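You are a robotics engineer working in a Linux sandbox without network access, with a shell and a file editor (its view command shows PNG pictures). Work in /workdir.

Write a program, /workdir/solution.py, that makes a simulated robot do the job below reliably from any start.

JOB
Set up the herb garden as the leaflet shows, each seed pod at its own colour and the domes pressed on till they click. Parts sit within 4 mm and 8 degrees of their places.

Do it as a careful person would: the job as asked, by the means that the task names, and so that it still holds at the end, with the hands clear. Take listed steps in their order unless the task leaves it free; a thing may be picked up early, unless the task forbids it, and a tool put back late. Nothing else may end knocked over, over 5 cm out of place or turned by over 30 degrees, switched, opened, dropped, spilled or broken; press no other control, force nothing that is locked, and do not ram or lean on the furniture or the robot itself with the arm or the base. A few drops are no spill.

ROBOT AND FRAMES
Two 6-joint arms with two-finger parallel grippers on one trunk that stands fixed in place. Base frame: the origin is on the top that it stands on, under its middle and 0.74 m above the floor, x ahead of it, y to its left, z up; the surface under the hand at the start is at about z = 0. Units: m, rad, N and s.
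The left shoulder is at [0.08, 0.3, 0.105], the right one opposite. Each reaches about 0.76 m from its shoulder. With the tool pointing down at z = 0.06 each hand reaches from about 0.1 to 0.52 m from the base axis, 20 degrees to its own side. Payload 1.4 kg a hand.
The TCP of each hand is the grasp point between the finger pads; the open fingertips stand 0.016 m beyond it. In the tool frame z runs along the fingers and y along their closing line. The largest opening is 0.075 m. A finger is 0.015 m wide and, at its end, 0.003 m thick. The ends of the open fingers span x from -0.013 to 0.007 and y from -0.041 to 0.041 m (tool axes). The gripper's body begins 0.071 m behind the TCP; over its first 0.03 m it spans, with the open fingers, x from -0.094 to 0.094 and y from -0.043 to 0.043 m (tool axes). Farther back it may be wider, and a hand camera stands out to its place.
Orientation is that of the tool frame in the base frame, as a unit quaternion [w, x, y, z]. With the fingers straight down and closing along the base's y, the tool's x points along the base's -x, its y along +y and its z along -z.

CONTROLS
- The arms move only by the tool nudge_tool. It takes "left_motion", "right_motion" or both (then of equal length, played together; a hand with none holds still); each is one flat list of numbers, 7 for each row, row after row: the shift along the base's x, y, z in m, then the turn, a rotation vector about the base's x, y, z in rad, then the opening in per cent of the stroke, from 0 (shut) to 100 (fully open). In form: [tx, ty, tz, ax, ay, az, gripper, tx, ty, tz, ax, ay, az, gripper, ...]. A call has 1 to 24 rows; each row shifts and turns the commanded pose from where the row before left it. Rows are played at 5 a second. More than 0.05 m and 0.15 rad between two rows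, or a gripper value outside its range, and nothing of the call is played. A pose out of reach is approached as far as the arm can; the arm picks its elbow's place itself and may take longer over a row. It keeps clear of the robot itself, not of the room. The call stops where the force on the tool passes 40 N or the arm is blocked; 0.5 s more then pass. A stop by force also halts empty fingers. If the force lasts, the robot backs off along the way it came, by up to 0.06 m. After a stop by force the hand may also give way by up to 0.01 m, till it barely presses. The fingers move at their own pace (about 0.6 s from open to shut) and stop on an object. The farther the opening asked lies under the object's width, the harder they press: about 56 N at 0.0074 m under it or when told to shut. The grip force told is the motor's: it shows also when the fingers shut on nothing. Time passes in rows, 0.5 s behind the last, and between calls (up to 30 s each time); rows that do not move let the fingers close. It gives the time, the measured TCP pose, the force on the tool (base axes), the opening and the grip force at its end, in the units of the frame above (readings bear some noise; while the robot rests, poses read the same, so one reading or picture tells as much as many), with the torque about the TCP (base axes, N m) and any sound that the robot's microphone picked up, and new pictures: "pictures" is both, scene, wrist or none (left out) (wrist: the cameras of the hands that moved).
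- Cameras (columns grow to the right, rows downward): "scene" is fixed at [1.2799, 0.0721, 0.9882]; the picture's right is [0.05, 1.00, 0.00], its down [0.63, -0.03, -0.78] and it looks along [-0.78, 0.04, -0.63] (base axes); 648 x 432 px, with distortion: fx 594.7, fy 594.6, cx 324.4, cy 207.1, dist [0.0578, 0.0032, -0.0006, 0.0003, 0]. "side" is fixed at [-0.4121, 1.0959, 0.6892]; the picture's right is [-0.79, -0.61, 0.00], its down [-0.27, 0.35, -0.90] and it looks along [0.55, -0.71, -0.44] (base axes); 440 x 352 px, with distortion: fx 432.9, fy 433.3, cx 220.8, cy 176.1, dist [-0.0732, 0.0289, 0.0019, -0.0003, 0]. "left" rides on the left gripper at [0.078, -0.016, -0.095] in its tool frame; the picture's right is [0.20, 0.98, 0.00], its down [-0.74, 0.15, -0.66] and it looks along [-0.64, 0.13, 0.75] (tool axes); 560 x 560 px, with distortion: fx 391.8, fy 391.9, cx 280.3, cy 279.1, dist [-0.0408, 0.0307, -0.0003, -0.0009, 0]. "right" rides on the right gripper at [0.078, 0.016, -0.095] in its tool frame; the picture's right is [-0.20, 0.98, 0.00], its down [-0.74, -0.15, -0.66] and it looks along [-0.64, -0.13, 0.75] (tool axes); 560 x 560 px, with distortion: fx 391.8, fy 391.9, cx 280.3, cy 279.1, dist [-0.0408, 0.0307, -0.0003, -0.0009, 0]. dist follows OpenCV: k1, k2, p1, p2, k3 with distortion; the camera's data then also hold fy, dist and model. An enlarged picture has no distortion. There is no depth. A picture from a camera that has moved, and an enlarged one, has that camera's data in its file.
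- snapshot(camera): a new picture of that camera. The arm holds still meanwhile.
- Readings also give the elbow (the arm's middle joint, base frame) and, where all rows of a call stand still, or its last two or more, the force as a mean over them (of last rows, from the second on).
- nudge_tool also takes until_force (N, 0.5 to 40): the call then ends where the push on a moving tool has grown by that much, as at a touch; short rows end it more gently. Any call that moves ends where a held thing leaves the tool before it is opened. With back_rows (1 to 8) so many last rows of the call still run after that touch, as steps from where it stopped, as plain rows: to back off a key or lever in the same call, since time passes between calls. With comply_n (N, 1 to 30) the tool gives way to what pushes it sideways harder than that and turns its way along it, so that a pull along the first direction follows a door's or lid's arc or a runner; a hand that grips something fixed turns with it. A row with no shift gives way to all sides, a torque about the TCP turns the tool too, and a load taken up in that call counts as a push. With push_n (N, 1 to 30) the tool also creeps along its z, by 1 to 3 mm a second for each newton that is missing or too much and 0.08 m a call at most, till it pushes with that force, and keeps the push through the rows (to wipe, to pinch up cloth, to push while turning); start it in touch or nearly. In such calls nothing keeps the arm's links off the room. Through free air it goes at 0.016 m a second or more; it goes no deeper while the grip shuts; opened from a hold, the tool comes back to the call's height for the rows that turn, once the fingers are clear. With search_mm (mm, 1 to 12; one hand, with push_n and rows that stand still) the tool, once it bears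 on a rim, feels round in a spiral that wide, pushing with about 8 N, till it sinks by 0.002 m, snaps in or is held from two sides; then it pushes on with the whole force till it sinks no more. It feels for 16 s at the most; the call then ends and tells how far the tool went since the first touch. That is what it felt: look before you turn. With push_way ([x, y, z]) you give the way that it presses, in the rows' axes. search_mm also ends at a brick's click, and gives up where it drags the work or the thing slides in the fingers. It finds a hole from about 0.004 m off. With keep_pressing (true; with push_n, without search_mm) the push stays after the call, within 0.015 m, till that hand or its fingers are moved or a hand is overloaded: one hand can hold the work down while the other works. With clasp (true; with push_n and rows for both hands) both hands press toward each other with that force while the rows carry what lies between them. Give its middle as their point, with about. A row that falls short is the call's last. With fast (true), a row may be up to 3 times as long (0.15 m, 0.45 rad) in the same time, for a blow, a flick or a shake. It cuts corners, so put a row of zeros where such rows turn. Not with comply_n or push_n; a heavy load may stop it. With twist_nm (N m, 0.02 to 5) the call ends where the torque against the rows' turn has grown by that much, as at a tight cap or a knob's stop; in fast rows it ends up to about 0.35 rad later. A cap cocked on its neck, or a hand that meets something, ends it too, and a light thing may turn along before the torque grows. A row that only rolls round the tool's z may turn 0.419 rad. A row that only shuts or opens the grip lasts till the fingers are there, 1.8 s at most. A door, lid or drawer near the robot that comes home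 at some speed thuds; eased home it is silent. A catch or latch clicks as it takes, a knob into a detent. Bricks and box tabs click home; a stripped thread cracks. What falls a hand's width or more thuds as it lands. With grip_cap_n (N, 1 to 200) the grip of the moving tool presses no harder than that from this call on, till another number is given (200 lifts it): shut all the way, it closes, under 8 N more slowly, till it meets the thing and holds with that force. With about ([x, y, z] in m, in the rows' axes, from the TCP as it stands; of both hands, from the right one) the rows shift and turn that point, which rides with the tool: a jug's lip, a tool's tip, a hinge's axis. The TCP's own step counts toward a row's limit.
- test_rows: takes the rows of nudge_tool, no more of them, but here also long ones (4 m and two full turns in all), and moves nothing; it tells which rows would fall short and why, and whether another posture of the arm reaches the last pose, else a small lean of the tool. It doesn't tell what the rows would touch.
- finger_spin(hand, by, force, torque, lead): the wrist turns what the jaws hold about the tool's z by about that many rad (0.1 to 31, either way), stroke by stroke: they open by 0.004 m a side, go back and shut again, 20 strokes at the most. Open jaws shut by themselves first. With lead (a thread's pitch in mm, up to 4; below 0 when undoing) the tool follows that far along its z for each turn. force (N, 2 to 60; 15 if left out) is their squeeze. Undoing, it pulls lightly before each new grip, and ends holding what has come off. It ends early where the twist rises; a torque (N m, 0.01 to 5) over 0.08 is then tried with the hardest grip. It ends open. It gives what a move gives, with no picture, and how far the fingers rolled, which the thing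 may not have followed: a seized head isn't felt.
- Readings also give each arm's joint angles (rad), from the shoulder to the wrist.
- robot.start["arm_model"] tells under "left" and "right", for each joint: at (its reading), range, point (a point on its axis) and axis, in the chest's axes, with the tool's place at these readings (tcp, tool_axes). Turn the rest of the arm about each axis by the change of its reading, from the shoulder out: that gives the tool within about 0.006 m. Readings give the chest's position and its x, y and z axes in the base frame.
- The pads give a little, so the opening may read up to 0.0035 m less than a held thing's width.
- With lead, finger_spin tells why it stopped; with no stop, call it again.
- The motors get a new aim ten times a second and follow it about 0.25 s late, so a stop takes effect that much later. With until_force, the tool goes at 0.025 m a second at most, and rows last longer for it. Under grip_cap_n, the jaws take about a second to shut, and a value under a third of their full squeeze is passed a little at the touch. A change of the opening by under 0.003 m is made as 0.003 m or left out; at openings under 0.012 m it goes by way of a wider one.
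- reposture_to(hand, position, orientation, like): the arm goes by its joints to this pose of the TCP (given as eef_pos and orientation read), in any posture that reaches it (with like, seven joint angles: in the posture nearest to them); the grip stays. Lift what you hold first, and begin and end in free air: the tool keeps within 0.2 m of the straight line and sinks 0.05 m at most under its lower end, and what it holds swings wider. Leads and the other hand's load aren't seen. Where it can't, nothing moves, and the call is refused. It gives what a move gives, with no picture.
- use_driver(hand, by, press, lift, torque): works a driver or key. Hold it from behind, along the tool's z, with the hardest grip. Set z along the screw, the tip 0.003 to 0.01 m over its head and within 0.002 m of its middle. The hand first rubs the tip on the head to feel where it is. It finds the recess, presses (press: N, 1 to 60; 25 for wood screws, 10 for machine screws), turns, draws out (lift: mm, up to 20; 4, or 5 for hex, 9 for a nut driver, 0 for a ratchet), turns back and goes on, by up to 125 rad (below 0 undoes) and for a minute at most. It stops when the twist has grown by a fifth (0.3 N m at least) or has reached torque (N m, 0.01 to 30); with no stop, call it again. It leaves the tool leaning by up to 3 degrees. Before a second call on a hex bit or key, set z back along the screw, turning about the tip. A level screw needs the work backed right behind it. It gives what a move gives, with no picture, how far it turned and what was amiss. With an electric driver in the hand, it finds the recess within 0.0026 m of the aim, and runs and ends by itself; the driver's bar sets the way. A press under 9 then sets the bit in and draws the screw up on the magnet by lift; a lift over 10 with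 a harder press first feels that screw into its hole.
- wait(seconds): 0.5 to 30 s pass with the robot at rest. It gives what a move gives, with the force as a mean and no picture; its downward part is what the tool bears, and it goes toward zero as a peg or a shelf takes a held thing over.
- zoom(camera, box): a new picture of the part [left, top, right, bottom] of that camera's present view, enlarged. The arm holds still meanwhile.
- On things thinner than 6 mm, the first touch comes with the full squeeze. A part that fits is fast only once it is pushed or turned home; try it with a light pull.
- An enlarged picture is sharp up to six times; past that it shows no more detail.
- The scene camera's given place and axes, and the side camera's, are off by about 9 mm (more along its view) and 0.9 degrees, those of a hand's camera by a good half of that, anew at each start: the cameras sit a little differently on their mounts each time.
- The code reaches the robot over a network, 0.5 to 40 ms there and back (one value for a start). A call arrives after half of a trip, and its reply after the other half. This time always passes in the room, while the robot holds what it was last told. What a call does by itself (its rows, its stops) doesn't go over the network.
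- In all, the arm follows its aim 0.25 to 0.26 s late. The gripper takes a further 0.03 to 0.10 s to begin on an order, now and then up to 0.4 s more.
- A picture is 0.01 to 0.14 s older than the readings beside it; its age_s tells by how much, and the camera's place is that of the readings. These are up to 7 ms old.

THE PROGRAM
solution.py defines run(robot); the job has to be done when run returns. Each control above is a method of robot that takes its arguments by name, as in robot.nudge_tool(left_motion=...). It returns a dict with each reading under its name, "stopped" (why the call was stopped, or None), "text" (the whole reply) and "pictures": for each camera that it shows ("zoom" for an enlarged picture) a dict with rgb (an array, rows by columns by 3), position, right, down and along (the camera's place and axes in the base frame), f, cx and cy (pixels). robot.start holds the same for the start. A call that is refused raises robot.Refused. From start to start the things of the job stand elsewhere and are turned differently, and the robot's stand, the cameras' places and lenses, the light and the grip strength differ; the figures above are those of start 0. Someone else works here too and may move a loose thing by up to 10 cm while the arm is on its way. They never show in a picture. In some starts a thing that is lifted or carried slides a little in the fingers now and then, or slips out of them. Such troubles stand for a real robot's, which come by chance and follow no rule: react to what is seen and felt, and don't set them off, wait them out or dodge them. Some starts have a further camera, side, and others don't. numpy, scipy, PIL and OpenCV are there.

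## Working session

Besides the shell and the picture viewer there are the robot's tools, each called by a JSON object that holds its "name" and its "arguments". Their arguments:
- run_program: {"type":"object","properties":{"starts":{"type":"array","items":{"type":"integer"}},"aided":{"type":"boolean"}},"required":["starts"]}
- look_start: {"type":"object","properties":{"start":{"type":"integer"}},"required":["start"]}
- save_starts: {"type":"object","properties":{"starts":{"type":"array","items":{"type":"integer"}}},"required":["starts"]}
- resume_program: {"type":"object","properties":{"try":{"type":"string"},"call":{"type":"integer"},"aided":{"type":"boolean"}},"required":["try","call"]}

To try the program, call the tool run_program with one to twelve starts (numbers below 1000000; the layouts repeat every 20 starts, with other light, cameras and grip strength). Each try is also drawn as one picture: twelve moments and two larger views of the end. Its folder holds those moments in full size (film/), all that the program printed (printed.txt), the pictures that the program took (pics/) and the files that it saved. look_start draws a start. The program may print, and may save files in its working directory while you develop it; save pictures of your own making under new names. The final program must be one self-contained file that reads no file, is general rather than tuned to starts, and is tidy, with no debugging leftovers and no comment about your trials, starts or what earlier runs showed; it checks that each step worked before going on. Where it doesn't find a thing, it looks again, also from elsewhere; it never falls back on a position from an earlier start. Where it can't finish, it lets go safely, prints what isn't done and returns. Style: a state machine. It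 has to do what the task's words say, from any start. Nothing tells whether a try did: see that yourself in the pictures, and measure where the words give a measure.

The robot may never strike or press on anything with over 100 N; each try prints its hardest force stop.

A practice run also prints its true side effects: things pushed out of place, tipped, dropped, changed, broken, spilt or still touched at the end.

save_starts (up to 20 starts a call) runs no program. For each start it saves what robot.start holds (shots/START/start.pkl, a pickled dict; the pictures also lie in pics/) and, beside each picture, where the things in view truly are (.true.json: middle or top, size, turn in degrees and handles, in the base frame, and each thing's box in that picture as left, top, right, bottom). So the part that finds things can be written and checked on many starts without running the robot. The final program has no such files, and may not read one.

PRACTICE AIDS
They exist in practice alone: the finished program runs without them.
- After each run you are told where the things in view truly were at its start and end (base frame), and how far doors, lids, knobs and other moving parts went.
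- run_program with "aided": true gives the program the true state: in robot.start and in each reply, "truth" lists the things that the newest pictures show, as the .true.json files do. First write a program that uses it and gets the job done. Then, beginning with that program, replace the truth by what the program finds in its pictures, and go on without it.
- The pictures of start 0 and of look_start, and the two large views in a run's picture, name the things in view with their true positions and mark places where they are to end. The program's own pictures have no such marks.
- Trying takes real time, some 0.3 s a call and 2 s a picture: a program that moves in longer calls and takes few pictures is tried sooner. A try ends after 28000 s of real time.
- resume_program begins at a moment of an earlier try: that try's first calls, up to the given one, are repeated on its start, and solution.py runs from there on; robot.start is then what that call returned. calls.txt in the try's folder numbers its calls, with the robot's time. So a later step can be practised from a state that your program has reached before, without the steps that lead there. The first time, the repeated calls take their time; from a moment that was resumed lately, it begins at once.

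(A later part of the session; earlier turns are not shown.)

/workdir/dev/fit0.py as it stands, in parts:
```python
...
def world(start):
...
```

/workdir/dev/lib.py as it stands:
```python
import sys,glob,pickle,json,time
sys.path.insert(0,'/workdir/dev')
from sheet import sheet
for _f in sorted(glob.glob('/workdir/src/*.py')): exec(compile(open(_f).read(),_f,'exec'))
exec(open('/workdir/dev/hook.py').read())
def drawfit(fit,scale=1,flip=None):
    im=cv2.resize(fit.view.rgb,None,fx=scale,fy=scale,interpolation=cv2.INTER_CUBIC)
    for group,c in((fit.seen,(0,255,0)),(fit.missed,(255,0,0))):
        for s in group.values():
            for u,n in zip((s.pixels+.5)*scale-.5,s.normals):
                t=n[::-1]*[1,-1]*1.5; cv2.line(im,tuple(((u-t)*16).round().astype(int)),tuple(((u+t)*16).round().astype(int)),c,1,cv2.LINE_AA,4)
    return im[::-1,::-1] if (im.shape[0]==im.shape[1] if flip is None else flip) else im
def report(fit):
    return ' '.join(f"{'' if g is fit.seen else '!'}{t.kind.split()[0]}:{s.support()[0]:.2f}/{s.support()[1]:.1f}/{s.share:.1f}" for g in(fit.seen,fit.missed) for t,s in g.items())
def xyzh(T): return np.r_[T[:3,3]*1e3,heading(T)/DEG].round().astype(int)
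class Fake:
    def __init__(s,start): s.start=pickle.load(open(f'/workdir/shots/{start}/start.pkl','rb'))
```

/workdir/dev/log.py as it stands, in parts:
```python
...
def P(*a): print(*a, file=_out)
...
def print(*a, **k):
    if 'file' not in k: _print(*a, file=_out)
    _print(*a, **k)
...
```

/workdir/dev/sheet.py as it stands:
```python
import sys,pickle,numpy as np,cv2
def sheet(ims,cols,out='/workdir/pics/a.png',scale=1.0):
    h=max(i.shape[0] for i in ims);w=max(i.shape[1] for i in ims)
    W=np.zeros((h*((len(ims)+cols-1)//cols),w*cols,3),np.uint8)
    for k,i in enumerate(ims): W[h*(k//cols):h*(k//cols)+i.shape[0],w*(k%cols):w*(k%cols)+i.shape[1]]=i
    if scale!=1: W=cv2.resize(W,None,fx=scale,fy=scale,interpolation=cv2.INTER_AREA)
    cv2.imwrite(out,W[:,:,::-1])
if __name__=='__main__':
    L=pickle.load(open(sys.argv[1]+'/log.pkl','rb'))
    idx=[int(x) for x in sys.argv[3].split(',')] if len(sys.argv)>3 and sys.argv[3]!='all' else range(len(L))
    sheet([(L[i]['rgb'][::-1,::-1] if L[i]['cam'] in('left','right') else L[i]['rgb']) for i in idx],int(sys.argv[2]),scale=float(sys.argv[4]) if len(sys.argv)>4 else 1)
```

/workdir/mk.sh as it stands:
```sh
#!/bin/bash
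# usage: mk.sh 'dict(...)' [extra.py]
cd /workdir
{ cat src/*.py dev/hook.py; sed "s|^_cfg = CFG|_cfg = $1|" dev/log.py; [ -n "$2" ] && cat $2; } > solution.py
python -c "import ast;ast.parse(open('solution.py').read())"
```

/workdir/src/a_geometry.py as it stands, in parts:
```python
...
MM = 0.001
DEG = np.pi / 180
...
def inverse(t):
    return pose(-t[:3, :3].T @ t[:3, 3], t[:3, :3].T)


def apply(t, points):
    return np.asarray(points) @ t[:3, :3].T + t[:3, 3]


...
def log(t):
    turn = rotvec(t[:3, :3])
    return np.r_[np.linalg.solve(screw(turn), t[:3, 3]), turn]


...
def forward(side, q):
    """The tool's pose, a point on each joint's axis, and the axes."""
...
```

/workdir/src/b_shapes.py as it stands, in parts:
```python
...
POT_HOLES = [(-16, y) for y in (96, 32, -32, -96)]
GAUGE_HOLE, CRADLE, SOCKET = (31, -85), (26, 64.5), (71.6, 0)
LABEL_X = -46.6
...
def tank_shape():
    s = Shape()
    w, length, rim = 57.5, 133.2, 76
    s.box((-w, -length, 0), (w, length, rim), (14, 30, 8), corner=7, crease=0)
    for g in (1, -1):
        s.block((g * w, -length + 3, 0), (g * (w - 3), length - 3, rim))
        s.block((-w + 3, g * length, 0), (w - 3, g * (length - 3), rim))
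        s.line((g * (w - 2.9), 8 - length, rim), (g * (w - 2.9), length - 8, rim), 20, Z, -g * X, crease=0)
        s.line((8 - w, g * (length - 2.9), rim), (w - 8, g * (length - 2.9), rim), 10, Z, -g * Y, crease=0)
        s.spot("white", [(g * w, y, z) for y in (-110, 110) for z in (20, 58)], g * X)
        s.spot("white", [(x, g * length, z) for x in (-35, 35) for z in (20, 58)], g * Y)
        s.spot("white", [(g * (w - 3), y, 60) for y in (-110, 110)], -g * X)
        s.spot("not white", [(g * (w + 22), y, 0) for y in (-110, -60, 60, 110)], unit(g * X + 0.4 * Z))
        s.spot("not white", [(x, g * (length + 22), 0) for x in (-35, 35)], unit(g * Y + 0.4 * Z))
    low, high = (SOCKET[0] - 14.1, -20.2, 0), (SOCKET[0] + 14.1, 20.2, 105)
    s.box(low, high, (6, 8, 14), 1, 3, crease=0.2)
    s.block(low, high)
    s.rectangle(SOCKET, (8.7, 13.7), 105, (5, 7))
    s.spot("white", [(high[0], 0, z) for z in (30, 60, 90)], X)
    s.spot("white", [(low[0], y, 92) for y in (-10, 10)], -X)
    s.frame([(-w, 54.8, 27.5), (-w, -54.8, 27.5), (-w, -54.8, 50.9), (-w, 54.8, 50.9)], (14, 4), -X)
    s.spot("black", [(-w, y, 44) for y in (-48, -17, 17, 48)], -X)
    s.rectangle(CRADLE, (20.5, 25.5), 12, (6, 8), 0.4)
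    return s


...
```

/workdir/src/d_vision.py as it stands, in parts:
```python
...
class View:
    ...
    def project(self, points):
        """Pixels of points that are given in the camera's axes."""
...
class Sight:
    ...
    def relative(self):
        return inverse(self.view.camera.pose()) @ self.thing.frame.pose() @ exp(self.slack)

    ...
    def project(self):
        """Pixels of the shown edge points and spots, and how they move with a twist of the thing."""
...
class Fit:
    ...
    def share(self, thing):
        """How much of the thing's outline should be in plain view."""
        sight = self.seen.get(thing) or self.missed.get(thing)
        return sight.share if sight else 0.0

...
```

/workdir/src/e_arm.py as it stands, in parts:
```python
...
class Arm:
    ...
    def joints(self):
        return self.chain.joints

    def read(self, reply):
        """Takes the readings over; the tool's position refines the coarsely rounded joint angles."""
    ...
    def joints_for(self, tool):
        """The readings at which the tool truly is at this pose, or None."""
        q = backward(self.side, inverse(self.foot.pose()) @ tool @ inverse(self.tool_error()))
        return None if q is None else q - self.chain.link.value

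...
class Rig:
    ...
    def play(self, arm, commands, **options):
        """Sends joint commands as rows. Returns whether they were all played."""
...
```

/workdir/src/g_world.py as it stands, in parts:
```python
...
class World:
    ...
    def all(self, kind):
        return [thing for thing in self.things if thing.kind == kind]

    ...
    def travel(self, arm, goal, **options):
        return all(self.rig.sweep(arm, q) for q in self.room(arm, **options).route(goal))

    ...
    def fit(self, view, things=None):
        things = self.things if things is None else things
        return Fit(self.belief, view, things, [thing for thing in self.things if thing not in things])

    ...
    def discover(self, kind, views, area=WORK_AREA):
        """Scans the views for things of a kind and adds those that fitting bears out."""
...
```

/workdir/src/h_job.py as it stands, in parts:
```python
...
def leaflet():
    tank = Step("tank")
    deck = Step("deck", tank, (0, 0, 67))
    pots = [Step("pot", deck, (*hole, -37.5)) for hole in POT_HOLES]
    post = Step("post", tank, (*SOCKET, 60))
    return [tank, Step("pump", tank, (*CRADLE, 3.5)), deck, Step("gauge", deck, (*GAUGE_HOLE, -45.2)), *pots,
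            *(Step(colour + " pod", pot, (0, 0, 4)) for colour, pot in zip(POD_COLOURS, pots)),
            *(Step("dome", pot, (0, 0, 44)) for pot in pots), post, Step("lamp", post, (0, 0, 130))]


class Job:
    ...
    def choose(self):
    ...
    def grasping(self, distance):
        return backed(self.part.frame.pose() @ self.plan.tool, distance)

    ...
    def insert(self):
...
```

```bash
cd /workdir && cat runs/011_start1/log.txt | cut -c1-260
```

```text
SURVEY n=0 t=0 
green pod [ 306 -165    4    0] | purple pod [305 -41   5   0] | yellow pod [ 305 -227    4    0] | pink pod [ 306 -103    5    0] | gauge [ 460 -149    4    0] | pump [461 -59  15   0] | pot [ 382 -103    4    1] | pot [ 382 -165    4    1] | pot [ 382 -227  
CHOOSE n=28 t=60 
CHOOSE n=28 t=60 
  plan left cost 3.4 tilt 30 az -15>-14 (0, 0, 47)
REACH n=28 t=60 pump
  @31 pump:79/10 hand [-1.3 3.9 38.5 -0.2 0.2 -0. ]
  @35 pump:78/10 hand [-2.1 3.3 39.1 -0.4 -0.1 -0.2]
  @37 pump:79/10 hand [ 0.9 0.2 41.6 -0.1 -0. -0.1]
  @39 pump:76/10 hand [ 2.8 -1.7 1.8 0. 0.3 0.4]
  @44 pump:75/9 hand [-1.7 -1.1 -1.6 0.3 -0.2 0.1]
  @49 pump:78/9 hand [ 0.6 0.1 0.4 -0.3 0. 0.3]
GRASP n=49 t=114 pump
   #50 {'grip_cap_n': 20}   F [-2.9  2.3 -0.6] w 10.9 g 24.6 p [462.  -59.6  71.9]
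  @51 pump:75/8 hand [ 1.3 0.2 0. -0.1 -0.4 0.2]
  @53 pump:80/8 hand [ 1.2 0.4 -0.1 0. -0.2 -0.2]
CARRY n=53 t=118 pump
ALIGN n=56 t=126 pump
  @57 pump:78/9 tank:79/3 deck:63/1 hand [ 3.4 0.4 4.8 -0.4 1.2 -1.9] seat [-2.5 1.8 78.7 -0.1 1.1 1.8]
  @59 pump:77/8 tank:79/3 deck:60/1 hand [ 3.4 0.4 4.9 -0.3 1.2 -1.9] seat [ 0.6 0.7 86.7 0.1 -0.2 0.3]
  @61 pump:71/8 tank:72/1 hand [ 3.3 0.4 5. -0.2 1.3 -1.8] seat [-0.3 -2. 11.4 -0.2 0.7 -0.1]
  @66 pump:61/8 tank:70/2 hand [ 3.3 0.5 5.1 -0.1 1.4 -1.8] seat [-0.3 0.1 12.8 -0.3 0.1 0.2]
INSERT n=66 t=137 pump
   #67 {'until_force': 12}   F [0.9 0.5 3. ] w 10.7 g 23.4 p [334.  238.7  67.9]
  @68 pump:55/8 tank:67/1 hand [ 3.2 0.5 5.2 -0.1 1.4 -1.7] seat [ 2.3 -0.9 5.1 -0.1 -0.1 0. ]
   #69 {'push_n': 8, 'push_way': [-0.0, -0.0, -1.0]}   F [-0.2  1.4 12. ] w 10.7 g 23.6 p [335.3 238.6  67.2]
  @70 pump:59/9 tank:73/1 hand [ 2.9 0.2 5.8 -0.2 2.2 -1.7] seat [ 4.2 -1.4 4.3 0.1 -0.1 0.1]
RELEASE n=70 t=141 pump
CHECK n=72 t=145 pump
  @73 pump:59/10 tank:69/3 deck:63/1 hand [ 0.6 0.9 42.6 0.2 3.6 -2.1] seat [ 4.2 -1.3 3.5 -0.4 0.7 0.1]
CHOOSE n=73 t=145 
  plan left cost 2.3 tilt 0 az 1>-89 (23, 0, 19)
REACH n=73 t=145 deck
  @77 deck:79/6 hand [ 3.6 -1.7 38.8 -0.1 -0.1 0.2]
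  @81 deck:79/6 hand [-1. -1.6 38.3 -0.1 -0.3 0.5]
  @83 deck:79/5 hand [ 0.7 -0.6 -0.9 -0.1 -0.2 -0.2]
GRASP n=83 t=158 deck
   #84 {'grip_cap_n': 40}   F [-0.6 -0.1  1.7] w 9.7 g 37.4 p [317.8 434.3  42. ]
  @85 deck:81/5 hand [ 0.7 0.1 -1. 0. 0. -0.1]
  @87 deck:78/5 hand [ 0.6 0.1 -1.2 0. -0. -0. ]
CARRY n=87 t=162 deck
ALIGN n=90 t=170 deck
  @91 tank:74/3 deck:72/4 hand [ 0.7 0.1 -1.1 0.1 -0.1 -0.1] seat [-0.1 0.4 48.7 0. 0.3 0. ]
  @93 tank:76/5 deck:65/5 hand [ 0.7 0.1 -1.2 0.1 -0. -0.1] seat [ 0.8 -0.4 13.6 0.1 -0.2 0.3]
  @97 tank:78/5 deck:70/5 hand [ 0.7 0.1 -1.2 0.2 0. -0.1] seat [ 0.4 0.1 13.9 0.1 -0.3 -0.2]
INSERT n=97 t=177 deck
   #98 {'until_force': 12}   F [-1.8  0.1 -1.4] w 9.7 g 37.0 p [333.6 176.9  92.7]
  @99 tank:80/4 deck:65/4 hand [ 0.7 0. -1.2 0.2 0. -0.1] seat [-0. 0.6 -0.2 0.3 0.4 0.1]
   #100 {'push_n': 8, 'push_way': [-0.0, -0.0, -1.0]}   F [ 4.4 -3.5 10.2] w 9.7 g 36.9 p [334.4 176.2  91.7]
  @101 tank:80/4 deck:67/5 hand [ 0.7 0. -1. 0.5 -0.1 -0. ] seat [ 0.2 -0.3 -1. -0. 0.6 -0. ]
RELEASE n=101 t=182 deck
CHECK n=103 t=185 deck
  @104 tank:81/5 deck:62/6 hand [-0.8 0.6 33.5 0.8 -0.3 0.2] seat [ 0. -0. -1.2 -0.4 0.8 0. ]
CHOOSE n=104 t=185 
  plan left cost 4.3 tilt 40 az -45>-29 (0, 0, 65)
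REACH n=104 t=185 gauge
  @108 gauge:77/10 hand [-3.6 -1.9 41.7 -0. -1. -0.3]
  @113 gauge:74/10 hand [-4.5 3.1 38.5 -0.4 -0.8 -0.3]
  @118 gauge:75/10 hand [ 2.3 1.3 41.3 -0.1 0.2 -0.2]
  @124 gauge:81/8 hand [-4.9 -1.2 -1.1 0.4 -0.7 -0.1]
  @128 gauge:82/8 hand [-0.8 -0.5 -0.8 -0.1 -0.2 0. ]
GRASP n=128 t=219 gauge
   #129 {'grip_cap_n': 10}   F [ 0.1 -0.9  2.4] w 24.1 g 11.8 p [ 461.2 -146.6   77.4]
  @130 gauge:82/8 hand [-0.7 0. -1.1 0.4 -0.5 -0.4]
  @132 gauge:84/9 hand [-0.6 0.1 -1. 0.3 -2. -0.3]
CARRY n=132 t=223 gauge
ALIGN n=134 t=228 gauge
  @135 gauge:72/9 tank:85/2 deck:65/1 hand [-0.4 0.1 -1.1 0.2 -2.4 -0.2] seat [ 3.9 -0.2 68. 1.3 1.3 0.1]
  @138 gauge:76/9 tank:83/2 deck:66/1 hand [-0.4 0. -1.1 0.2 -2.6 -0.2] seat [-0.1 0.4 67.9 0.3 0.2 0.3]
  @140 gauge:81/9 tank:85/2 deck:66/1 hand [-0.4 0.1 -1.1 0.2 -2.6 -0.2] seat [ 0.5 -0.1 56.5 -0.2 0.1 -0. ]
INSERT n=140 t=233 gauge
   #141 {'until_force': 12}   F [0.8 1.6 6.4] w 24.1 g 11.8 p [341.3  89.9  92.6]
  @142 gauge:79/5 tank:80/1 deck:61/2 hand [-0.3 0.1 -1.2 0.2 -2.7 -0.2] seat [ 1.5 -0.9 1. 0.8 0.2 -0.5]
   #143 {'push_n': 6, 'push_way': [-0.0, -0.0, -1.0]}   F [0.  1.7 8.8] w 24.1 g 11.5 p [341.   89.9  91.7]
  @144 gauge:86/5 tank:87/1 deck:56/2 hand [ 0.1 -0. -1.8 0.2 -3.2 -0.1] seat [ 1.6 -1. 0.6 0.2 -0.4 -0.6]
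RELEASE n=144 t=240 gauge
CHECK n=146 t=243 gauge
  @147 gauge:85/6 tank:81/2 deck:68/3 hand [-2.4 0.4 35. 0.2 -2.7 0.1] seat [ 1.4 -1. 0.8 -0.1 -0.3 -0.6]
CHOOSE n=147 t=243 
  plan left cost 3.1 tilt 15 az -44>-29 (0, 0, 57)
REACH n=147 t=243 pot
  @149 pot:60/8 hand [-4.4 -0.6 36.6 0.2 -0.1 0.3]
  @153 pot:59/9 hand [-0.4 0.6 42.1 -0.1 0. -0. ]
  @155 pot:66/9 hand [ 3.2 1.2 -1.9 -0.1 0.1 -0. ]
  @160 pot:67/9 hand [ 0.7 -0.1 1. 0.2 0.1 0.1]
GRASP n=160 t=261 pot
   #161 {'grip_cap_n': 7}   F [ 1.  -0.2  2.8] w 40.0 g 10.1 p [381.8 -42.5  69.8]
  @162 pot:63/8 hand [-0.9 0.2 -0.3 0.3 0.1 0.1]
  @164 pot:70/8 hand [-0.7 0.1 -0.5 -0. -0.3 0.2]
CARRY n=164 t=265 pot
ALIGN n=167 t=273 pot
  @168 pot:68/8 tank:72/4 deck:61/6 hand [-0.7 0.1 -0.5 0. -0.4 0.2] seat [-2.5 -0.5 62. 0.1 0.5 -0.1]
  @170 pot:67/7 tank:73/4 deck:62/6 hand [-0.7 0.1 -0.5 0.1 -0.4 0.2] seat [ 1. -0.2 60.2 0. -0.2 0.1]
  @172 pot:69/7 tank:73/4 deck:63/6 hand [-0.7 0.1 -0.5 0.1 -0.4 0.2] seat [ 1.2 -1.3 49. -0.2 -0.1 -0.4]
  @176 pot:69/8 tank:75/4 deck:63/5 hand [-0.7 0.1 -0.5 0.1 -0.3 0.2] seat [-0.3 0.3 47.2 0.1 -0.1 -0.2]
INSERT n=176 t=281 pot
   #177 {'until_force': 12}   F [0.9 0.8 4.2] w 40.0 g 10.3 p [293.6 270.3  93.3]
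  @178 pot:66/6 tank:74/3 deck:74/4 hand [-0.6 0.1 -0.6 0.1 -0.4 0.2] seat [ 0.7 -1.8 0.5 0.3 0.9 0.2]
   #179 {'push_n': 4, 'push_way': [-0.0, -0.0, -1.0]}   F [ 1.1 -0.4  7.3] w 40.0 g 9.9 p [293.5 270.5  92.9]
  @180 pot:69/6 tank:74/3 deck:73/4 hand [-0.3 -0. -0.9 0.1 -0.9 0.2] seat [ 0.8 -2. 0.4 -0.1 0.5 0.2]
RELEASE n=180 t=288 pot
CHECK n=182 t=291 pot
  @183 pot:66/7 tank:72/5 deck:76/4 hand [-1.5 2.8 34.7 0.4 -1.4 0. ] seat [ 0.6 -1.5 0.7 -0.9 0.2 0.1]
CHOOSE n=183 t=291 
Not done: ['pot', 'pot', 'pot', 'green pod', 'purple pod', 'yellow pod', 'pink pod', 'dome', 'dome', 'dome', 'dome', 'post', 'lamp']
real 387
```

```bash
cd /workdir && cat > dev/show.py <<'E'
import sys,cv2,glob
sys.path.insert(0,'/workdir/dev')
from sheet import sheet
run=sys.argv[1]; ims=[]
for n in sys.argv[2].split(','):
    im=cv2.imread(f'/workdir/runs/{run}/o{int(n):04d}.jpg')[:,:,::-1].copy(); cv2.putText(im,n,(5,20),0,.6,(255,255,0),2); ims.append(im)
sheet(ims,int(sys.argv[3]) if len(sys.argv)>3 else 3,scale=float(sys.argv[4]) if len(sys.argv)>4 else 1)
E
python dev/show.py 011_start1 37,66,73,99,140,183 3 0.9
```

```text
(no output)
```

View /workdir/pics/a.png

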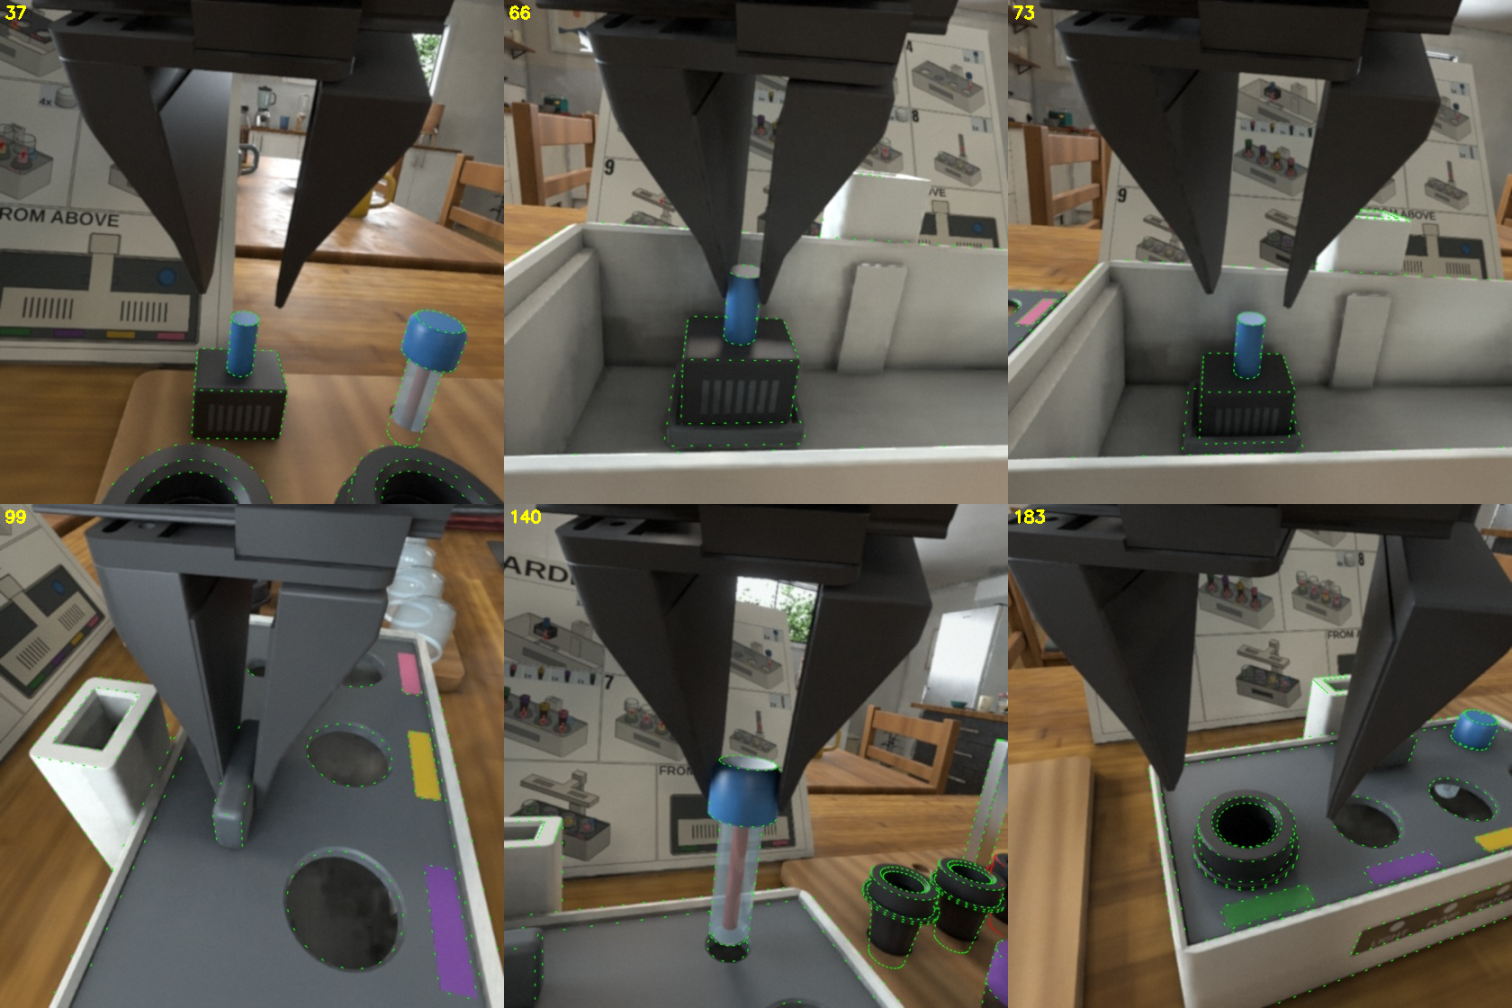

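```bash
cd /workdir && ls runs/011_start1/pics | sed -n 1,200p | tr '\n' ' ' | cut -c1-900; python - <<'E'
import cv2,glob,numpy as np
f=sorted(glob.glob('/workdir/runs/011_start1/pics/*left.png'))
print(len(f))
im=cv2.imread('/workdir/runs/011_start1/o0073.jpg'); a=cv2.resize(im[330:530,160:360],None,fx=4,fy=4,interpolation=cv2.INTER_CUBIC)
im=cv2.imread('/workdir/runs/011_start1/o0070.jpg'); b=cv2.resize(im[330:530,160:360],None,fx=4,fy=4,interpolation=cv2.INTER_CUBIC)
cv2.imwrite('/workdir/pics/a.png',np.clip(np.hstack([a,b]).astype(float)*1.8,0,255))
E
```

```text
000_left.json 000_left.png 000_right.json 000_right.png 000_scene.json 000_scene.png 000_side.json 000_side.png 005_left.json 005_left.png 010_right.json 010_right.png 013_left.json 013_left.png 015_left.json 015_left.png 018_left.json 018_left.png 020_left.json 020_left.png 026_right.json 026_right.png 028_right.json 028_right.png 031_right.json 031_right.png 033_right.json 033_right.png 040_left.json 040_left.png 045_left.json 045_left.png 048_left.json 048_left.png 050_left.json 050_left.png 056_left.json 056_left.png 062_left.json 062_left.png 064_left.json 064_left.png 067_left.json 067_left.png 072_left.json 072_left.png 074_left.json 074_left.png 076_left.json 076_left.png 082_left.json 082_left.png 084_left.json 084_left.png 087_left.json 087_left.png 090_left.json 090_left.png 095_left.json 095_left.png 099_left.json 099_left.png 102_left.json 102_left.png 104_left.json 104_left
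58[ WARN:0@0.069] global loadsave.cpp:1063 imwrite_ Unsupported depth image for selected encoder is fallbacked to CV_8U.
```

View /workdir/pics/a.png

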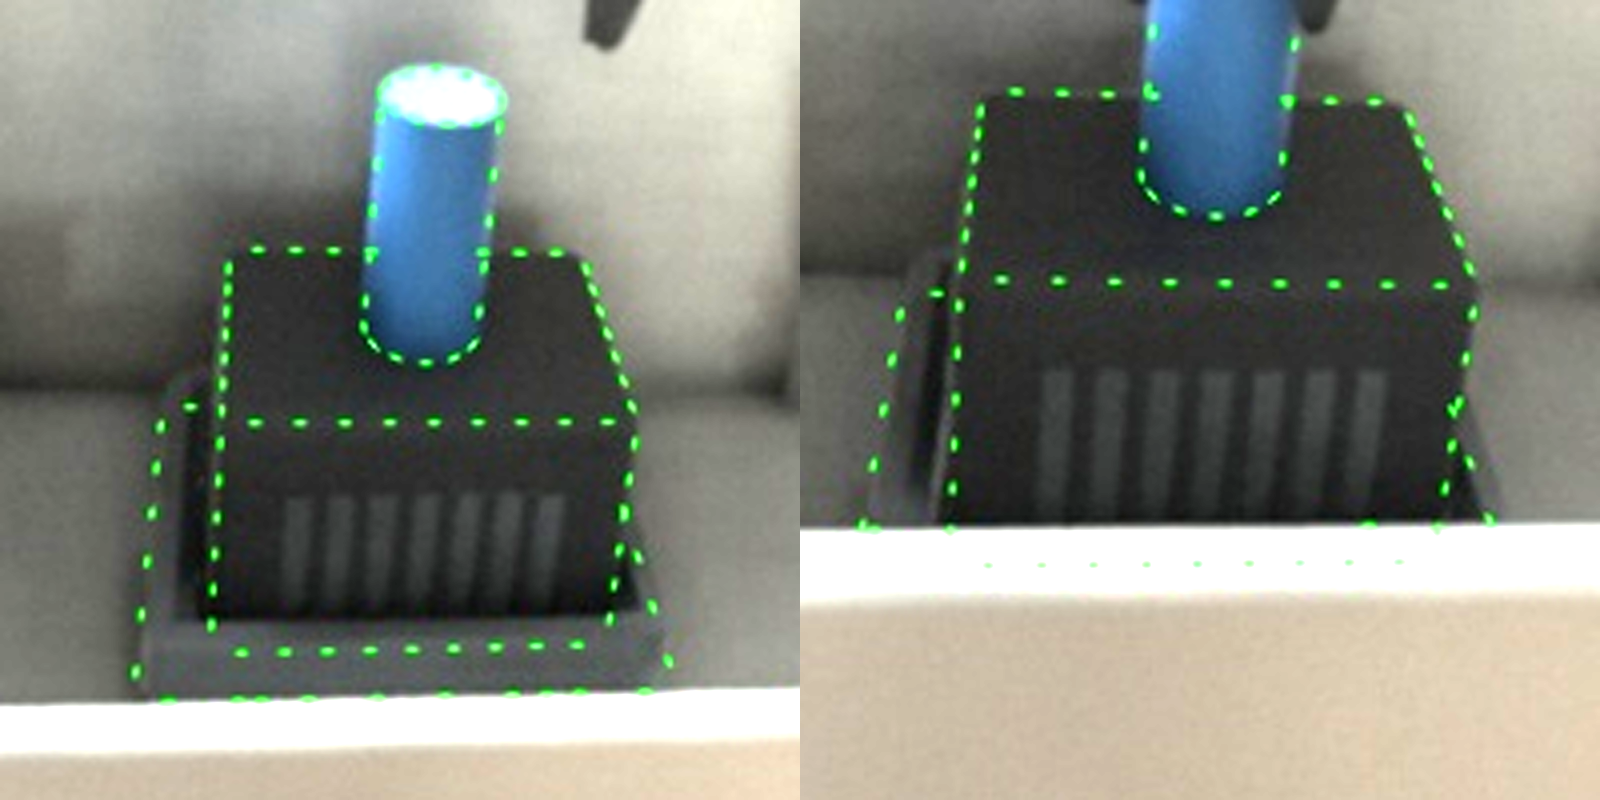

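```bash
cd /workdir && sed -n '1,8p;27,33p' runs/011_start1/calls.txt | cut -c1-200; tail -2 runs/011_start1/calls.txt | cut -c1-200; cat > dev/t2.py <<'E'
exec(open('/workdir/dev/lib.py').read())
ims=[]
for run in ('010_start24','010_start37'):
    w,views=pickle.load(open(f'runs/{run}/s2.pkl','rb'))
    for k in ('green pod','purple pod','tank'): w.discover(k,views)
    tank=w.all('tank')[0]
    for v in views:
        f=w.fit(v,[tank])
        if f.share(tank)<.45: continue
        rel=f.seen[tank].relative(); eye=inverse(rel)[:3,3]; print(eye*1e3)
        for z in (9,19):
            g=np.stack(np.meshgrid(64.5-np.arange(-200,200)/5,26-np.arange(-175,175)/5),-1)[...,::-1]
            p=np.dstack([g,np.full(g.shape[:2],z)])*MM
            im=cv2.remap(v.rgb,v.project(apply(rel,p)).astype(np.float32),None,cv2.INTER_CUBIC)
            im=np.clip(im*1.5,0,255).astype(np.uint8)
            for d in range(-30,31,10): im[175+d*5,::6]=(255,0,0); im[::6,200+d*5]=(255,0,0)
            ims.append(im)
sheet(ims[0::2][:4]+ims[1::2][:4],4)
E
python dev/t2.py
```

```text
1 1.4 s nudge_tool
2 3.4 s nudge_tool
3 6.1 s nudge_tool
4 6.1 s snapshot
5 7.6 s nudge_tool
6 9.6 s nudge_tool
7 12.3 s nudge_tool
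8 12.3 s snapshot
27 58.2 s nudge_tool
28 59.6 s nudge_tool
29 89.0 s nudge_tool
30 92.4 s nudge_tool
31 92.4 s snapshot
32 94.3 s nudge_tool
33 96.0 s nudge_tool
183 291.1 s snapshot
184 295.4 s nudge_tool
[-172.9   63.1  271.2]
[-143.3  -98.2  313.2]
[-202.  -143.6  312.1]
[-167.1   74.   267.7]
[-167.   -90.7  313.2]
[-200.2 -147.4  310.5]
```

View /workdir/pics/a.png

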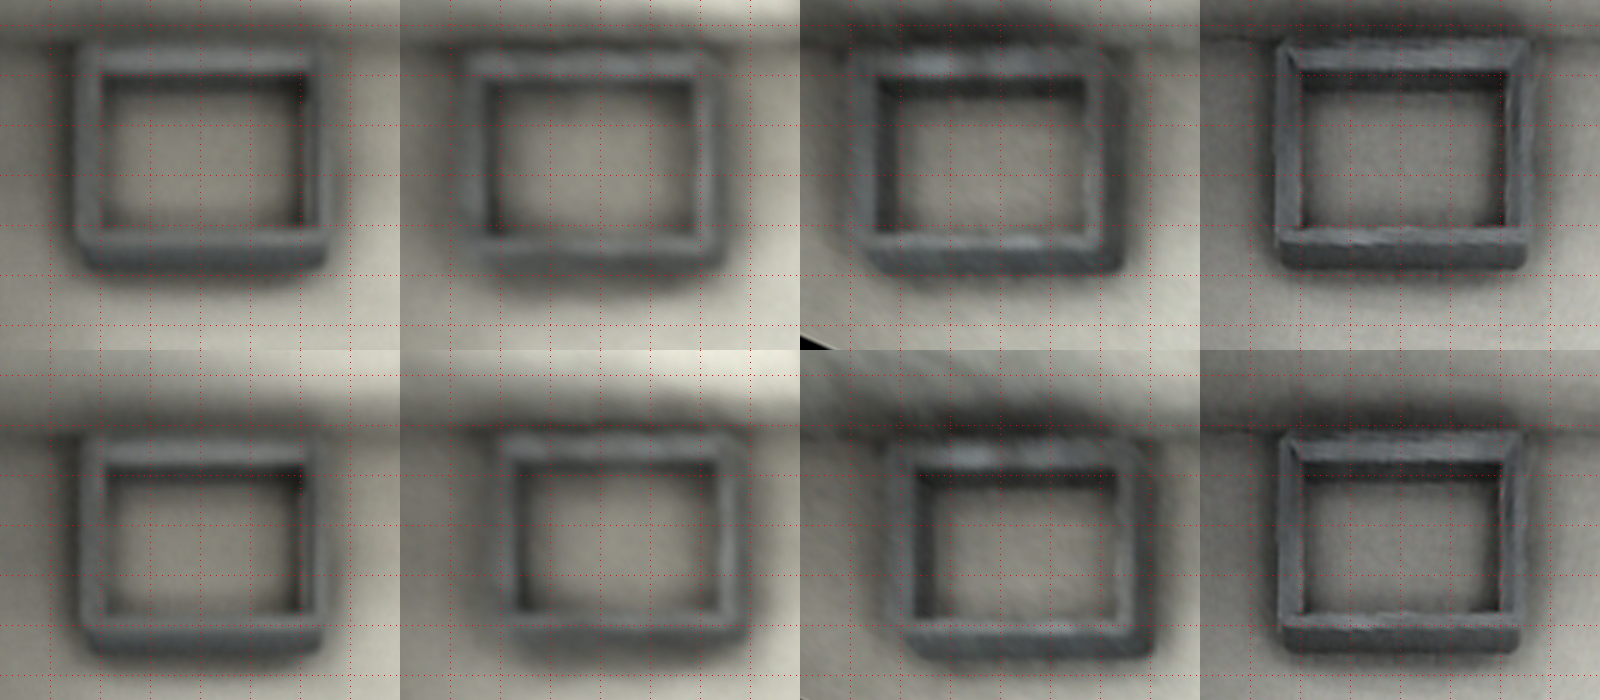

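```bash
cd /workdir && sed -i 's/GAUGE_HOLE, CRADLE, SOCKET = (31, -85), (26, 64.5)/GAUGE_HOLE, CRADLE, SOCKET = (31, -85), (28.5, 64.2)/; s/s.rectangle(CRADLE, (20.5, 25.5), 12/s.rectangle(CRADLE, (19, 25), 15/' src/b_shapes.py && sed -i 's/(\*CRADLE, 3.5)/(*CRADLE, 7)/; s/tank, (0, 0, 67))/tank, (0, 0, 66))/' src/h_job.py && cat > dev/x1.py <<'E'
def extra(job):
    rig = job.rig; job.choose(); job.choose() if job.plan is None else 0
    arm = job.arm; arm.opening = 0.03
    job.world.travel(arm, arm.joints_for(job.grasping(0.07)))
    q0 = arm.joints.copy(); log = []
    np.set_printoptions(precision=2)
    def go(c, rows=1, tag=''):
        rig.play(arm, [c] * rows); e = (arm.joints - q0) / DEG
        log.append((c.copy(), arm.joints.copy())); P(tag, (c - q0) / DEG, e, (forward(1, arm.joints)[0] - forward(1, q0)[0])[:3, 3] * 1e3)
    c0 = arm.command.copy()
    for j in (0, 1, 2, 3):
        P('joint', j)
        for d in (0.3, 0.6, 0.9, 1.2, 1.5, 1.5, 1.2, 0.9, 0.6, 0.3, 0, -0.3, -0.6, -0.9, -1.2, -1.5, 0):
            c = c0.copy(); c[j] += d * DEG; rig.play(arm, [c] * 2)
            P('  %.1f' % d, (arm.joints - q0) / DEG, (forward(1, arm.joints)[0] - forward(1, q0)[0])[:3, 3] * 1e3)
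    return True
E
./mk.sh "dict(load='/workdir/runs/011_start1/j0028_CHOOSE.pkl')" dev/x1.py
```

```text
(no output)
```

{"name": "resume_program", "arguments": {"try": "011_start1", "call": 28}}

```text
start 1: the program ran to its end; ended at 134 s after 70 calls; force stops 0; side effects: none; picture: runs/012_start1/film.png
truly, at the start (base frame, m): herb garden tank middle [0.324, 0.176, 0.053], turned -89.0 degrees; water pump middle [0.463, -0.06, 0.043], turned -90.0 degrees; growing deck middle [0.318, 0.411, 0.03], turned 1.0 degrees; water gauge middle [0.463, -0.15, 0.039], turned -90.0 degrees; net pot middle [0.385, -0.042, 0.033], turned -90.0 degrees; basil seed pod middle [0.309, -0.166, 0.036], turned -90.0 degrees; net pot middle [0.385, -0.104, 0.033], turned -90.0 degrees; thyme seed pod middle [0.309, -0.042, 0.036], turned -90.0 degrees; net pot middle [0.385, -0.166, 0.033], turned -90.0 degrees; dill seed pod middle [0.309, -0.228, 0.036], turned -90.0 degrees; net pot middle [0.385, -0.228, 0.033], turned -90.0 degrees; chive seed pod middle [0.309, -0.104, 0.036], turned -90.0 degrees; lamp post middle [0.463, -0.228, 0.077], turned -90.0 degrees; grow lamp middle [0.316, 0.545, 0.033], turned -179.0 degrees; pod dome middle [0.235, -0.042, 0.037], turned -90.0 degrees; pod dome middle [0.235, -0.104, 0.037], turned -90.0 degrees
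truly, at the end (base frame, m): herb garden tank middle [0.324, 0.176, 0.053], turned -89.0 degrees; water pump middle [0.463, -0.06, 0.043], turned -90.0 degrees; growing deck middle [0.318, 0.411, 0.03], turned 1.0 degrees; water gauge middle [0.463, -0.15, 0.039], turned -90.0 degrees; net pot middle [0.385, -0.042, 0.033], turned -90.0 degrees; basil seed pod middle [0.309, -0.166, 0.036], turned -90.0 degrees; net pot middle [0.385, -0.104, 0.033], turned -90.0 degrees; thyme seed pod middle [0.309, -0.042, 0.036], turned -90.0 degrees; net pot middle [0.385, -0.166, 0.033], turned -90.0 degrees; dill seed pod middle [0.309, -0.228, 0.036], turned -90.0 degrees; net pot middle [0.385, -0.228, 0.033], turned -90.0 degrees; chive seed pod middle [0.309, -0.104, 0.036], turned -90.0 degrees; lamp post middle [0.463, -0.228, 0.077], turned -90.0 degrees; grow lamp middle [0.316, 0.545, 0.033], turned -179.0 degrees; pod dome middle [0.235, -0.042, 0.037], turned -90.0 degrees; pod dome middle [0.235, -0.104, 0.037], turned -90.0 degrees
```

```bash
cd /workdir && cat runs/012_start1/log.txt | sed 's/  */ /g; s/0\././g'
```

```text
joint 0
 .3 [ .42 .28 -.65 .07 .17 . ] [-.97 -3.66 1.17]
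 .6 [ .64 .47 -1.11 .12 .19 -. ] [-1.46 -5.97 2.05]
 .9 [ 1.02 .49 -1.1 .11 .18 .11] [-3.91 -8.53 1.9 ]
 1.2 [ 1.26 .51 -1.1 .1 .19 .11] [-5.32 -9.98 1.76]
 1.5 [ 1.46 .51 -1.1 .1 .18 .11] [ -6.64 -11.3 1.69]
 1.5 [ 1.46 .56 -1.13 .1 .18 .11] [ -6.57 -11.37 1.45]
 1.2 [ 1.39 .57 -1.13 .1 .19 .11] [ -6.11 -1.9 1.38]
 .9 [ 1.29 .58 -1.12 .11 .18 .11] [ -5.49 -1.26 1.22]
 .6 [ 1.15 .58 -1.11 .12 .19 .11] [-4.68 -9.36 1.13]
 .3 [ .95 .69 -1.36 .26 .2 .17] [-3.19 -8.22 1.41]
 .0 [ .61 .68 -1.43 .26 .18 .11] [-.95 -6.26 1.87]
 -.3 [ .31 .69 -1.42 .27 .17 .12] [ .83 -4.32 1.7 ]
 -.6 [-.02 .69 -1.42 .27 .18 .17] [ 2.9 -2.28 1.71]
 -.9 [-.35 .69 -1.42 .27 .19 .17] [ 4.99 -.1 1.79]
 -1.2 [-.65 .7 -1.41 .27 .2 .17] [6.78 1.86 1.55]
 -1.5 [-.91 .71 -1.42 .26 .17 .17] [8.4 3.44 1.56]
 .0 [-.03 .73 -1.5 .29 .18 .17] [ 3.13 -2.29 1.76]
joint 1
 .3 [-.03 .7 -1.41 .1 .18 .17] [ 3.41 -2.64 1.75]
 .6 [ .18 .81 -.97 -. .3 .17] [ 1.76 -3.09 -1.38]
 .9 [ .22 1.12 -.81 -.11 .29 .17] [ 1.52 -3.38 -4.8 ]
 1.2 [ .2 1.75 -1.14 .22 .3 .17] [ 1.55 -3.18 -8.8 ]
 1.5 [ .16 1.69 -.8 -.1 .31 .17] [ 1.94 -3.06 -9.79]
 1.5 [ .23 1.77 -.82 -.09 .31 .28] [ 1.53 -3.6 -1.33]
 1.2 [ .18 1.7 -.92 . .3 .17] [ 1.82 -3.15 -9.28]
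 .9 [ .19 1.7 -1.4 .38 .3 .17] [ 1.78 -3.19 -7.16]
 .6 [ .17 1.79 -1.51 .41 .31 .17] [ 2.03 -3.29 -7.35]
 .3 [ .17 1.72 -1.5 .39 .3 .17] [ 2.02 -3.29 -6.8 ]
 .0 [ .23 1.69 -1.52 .38 .4 .17] [ 1.93 -3.53 -6.39]
 -.3 [ .22 1.54 -1.14 -.02 .41 .17] [ 2.3 -3.75 -6.64]
 -.6 [ .22 1.51 -1.24 .26 .4 .17] [ 1.69 -3.13 -6.23]
 -.9 [ .2 1.27 -1.24 .1 .3 .17] [ 2. -3.64 -4.06]
 -1.2 [ .21 1.26 -1.74 .53 .3 .17] [ 1.86 -3.57 -1.61]
 -1.5 [ .18 .76 -1.41 .21 .3 .17] [ 2.04 -3.46 1.23]
 .0 [ .25 .86 -1.43 .09 .41 .17] [ 2.24 -4.1 .68]
joint 2
 .3 [ .25 .8 -.93 -.12 .41 .17] [ 1.77 -3.55 -1.33]
 .6 [ .26 .79 -.42 -.3 .41 .17] [ 1.08 -2.99 -3.94]
 .9 [ .24 .78 .08 -.31 .4 .17] [ .12 -1.76 -6.58]
 1.2 [ .28 .79 .09 -.19 .4 .17] [-.43 -1.61 -6.85]
 1.5 [ .22 .77 .91 -.4 .29 .17] [ -1.57 -.16 -11. ]
 1.5 [ .27 .77 .9 -.4 .41 .17] [ -1.6 -.19 -1.91]
 1.2 [ .22 .86 -.05 .09 .29 .17] [-.72 -.95 -7.02]
 .9 [ .26 .85 -.33 .22 .41 .17] [-.55 -1.26 -5.54]
 .6 [ .2 .78 -.58 .3 .3 .17] [-.09 -1.44 -3.68]
 .3 [ .26 .91 -.82 .1 .41 .17] [ .87 -2.78 -3.14]
 .0 [ .17 .86 -1.76 .5 .31 .17] [ 2.12 -3.31 1.9 ]
 -.3 [ .2 .88 -1.75 .5 .3 .17] [ 1.94 -3.5 1.68]
 -.6 [ .2 .87 -1.8 .22 .3 .17] [ 2.75 -4.47 2.43]
 -.9 [ .27 .91 -2.54 .5 .41 .29] [ 3.28 -5.57 5.87]
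 -1.2 [ .2 1. -2.61 .5 .3 .17] [ 3.68 -5.5 5.48]
 -1.5 [ .21 .97 -2.62 .5 .3 .17] [ 3.64 -5.53 5.78]
 .0 [ .21 .98 -2.05 .61 .3 .17] [ 2.19 -3.91 2.32]
joint 3
 .3 [ .19 .97 -1.52 .52 .3 .17] [ 1.45 -2.93 -.4 ]
 .6 [ .28 .97 -1.53 .68 .41 .17] [ .68 -2.81 -.51]
 .9 [ .2 .98 -.56 .49 .3 .17] [-.63 -.88 -5.7 ]
 1.2 [ .21 .92 -.51 .41 .29 .17] [-.6 -1.07 -5.39]
 1.5 [ .3 .97 -.55 .91 .4 .17] [-2.17 .01 -6.12]
 1.5 [ .3 .97 -.56 .9 .4 .17] [-2.18 -.05 -6.12]
 1.2 [ .29 .97 -.61 1.02 .4 .17] [-2.29 .29 -5.93]
 .9 [ .25 .95 -.75 1.01 .3 .17] [-1.95 -.1 -5. ]
 .6 [ .26 1.02 -1.22 1.01 .3 .17] [-.96 -1.19 -3.05]
 .3 [ .23 1. -1.52 .67 .31 .17] [ .8 -2.68 -.82]
 .0 [ .22 1. -1.53 .66 .4 .17] [ 1.07 -2.5 -.72]
 -.3 [ .26 .98 -1.41 .1 .41 .29] [ 2.12 -4.22 -.49]
 -.6 [ .24 .99 -1.34 -.39 .4 .29] [ 3.48 -5.35 -.35]
 -.9 [ .27 1.01 -1.38 -.39 .41 .28] [ 3.33 -5.69 -.36]
 -1.2 [ .3 1. -1.41 -.71 .4 .29] [ 4.12 -6.87 .38]
 -1.5 [ .28 .98 -1.25 -1.12 .4 .29] [ 4.99 -7.6 .21]
 .0 [ .29 .98 -1.12 -.29 .4 .29] [ 2.41 -4.9 -1.67]
```

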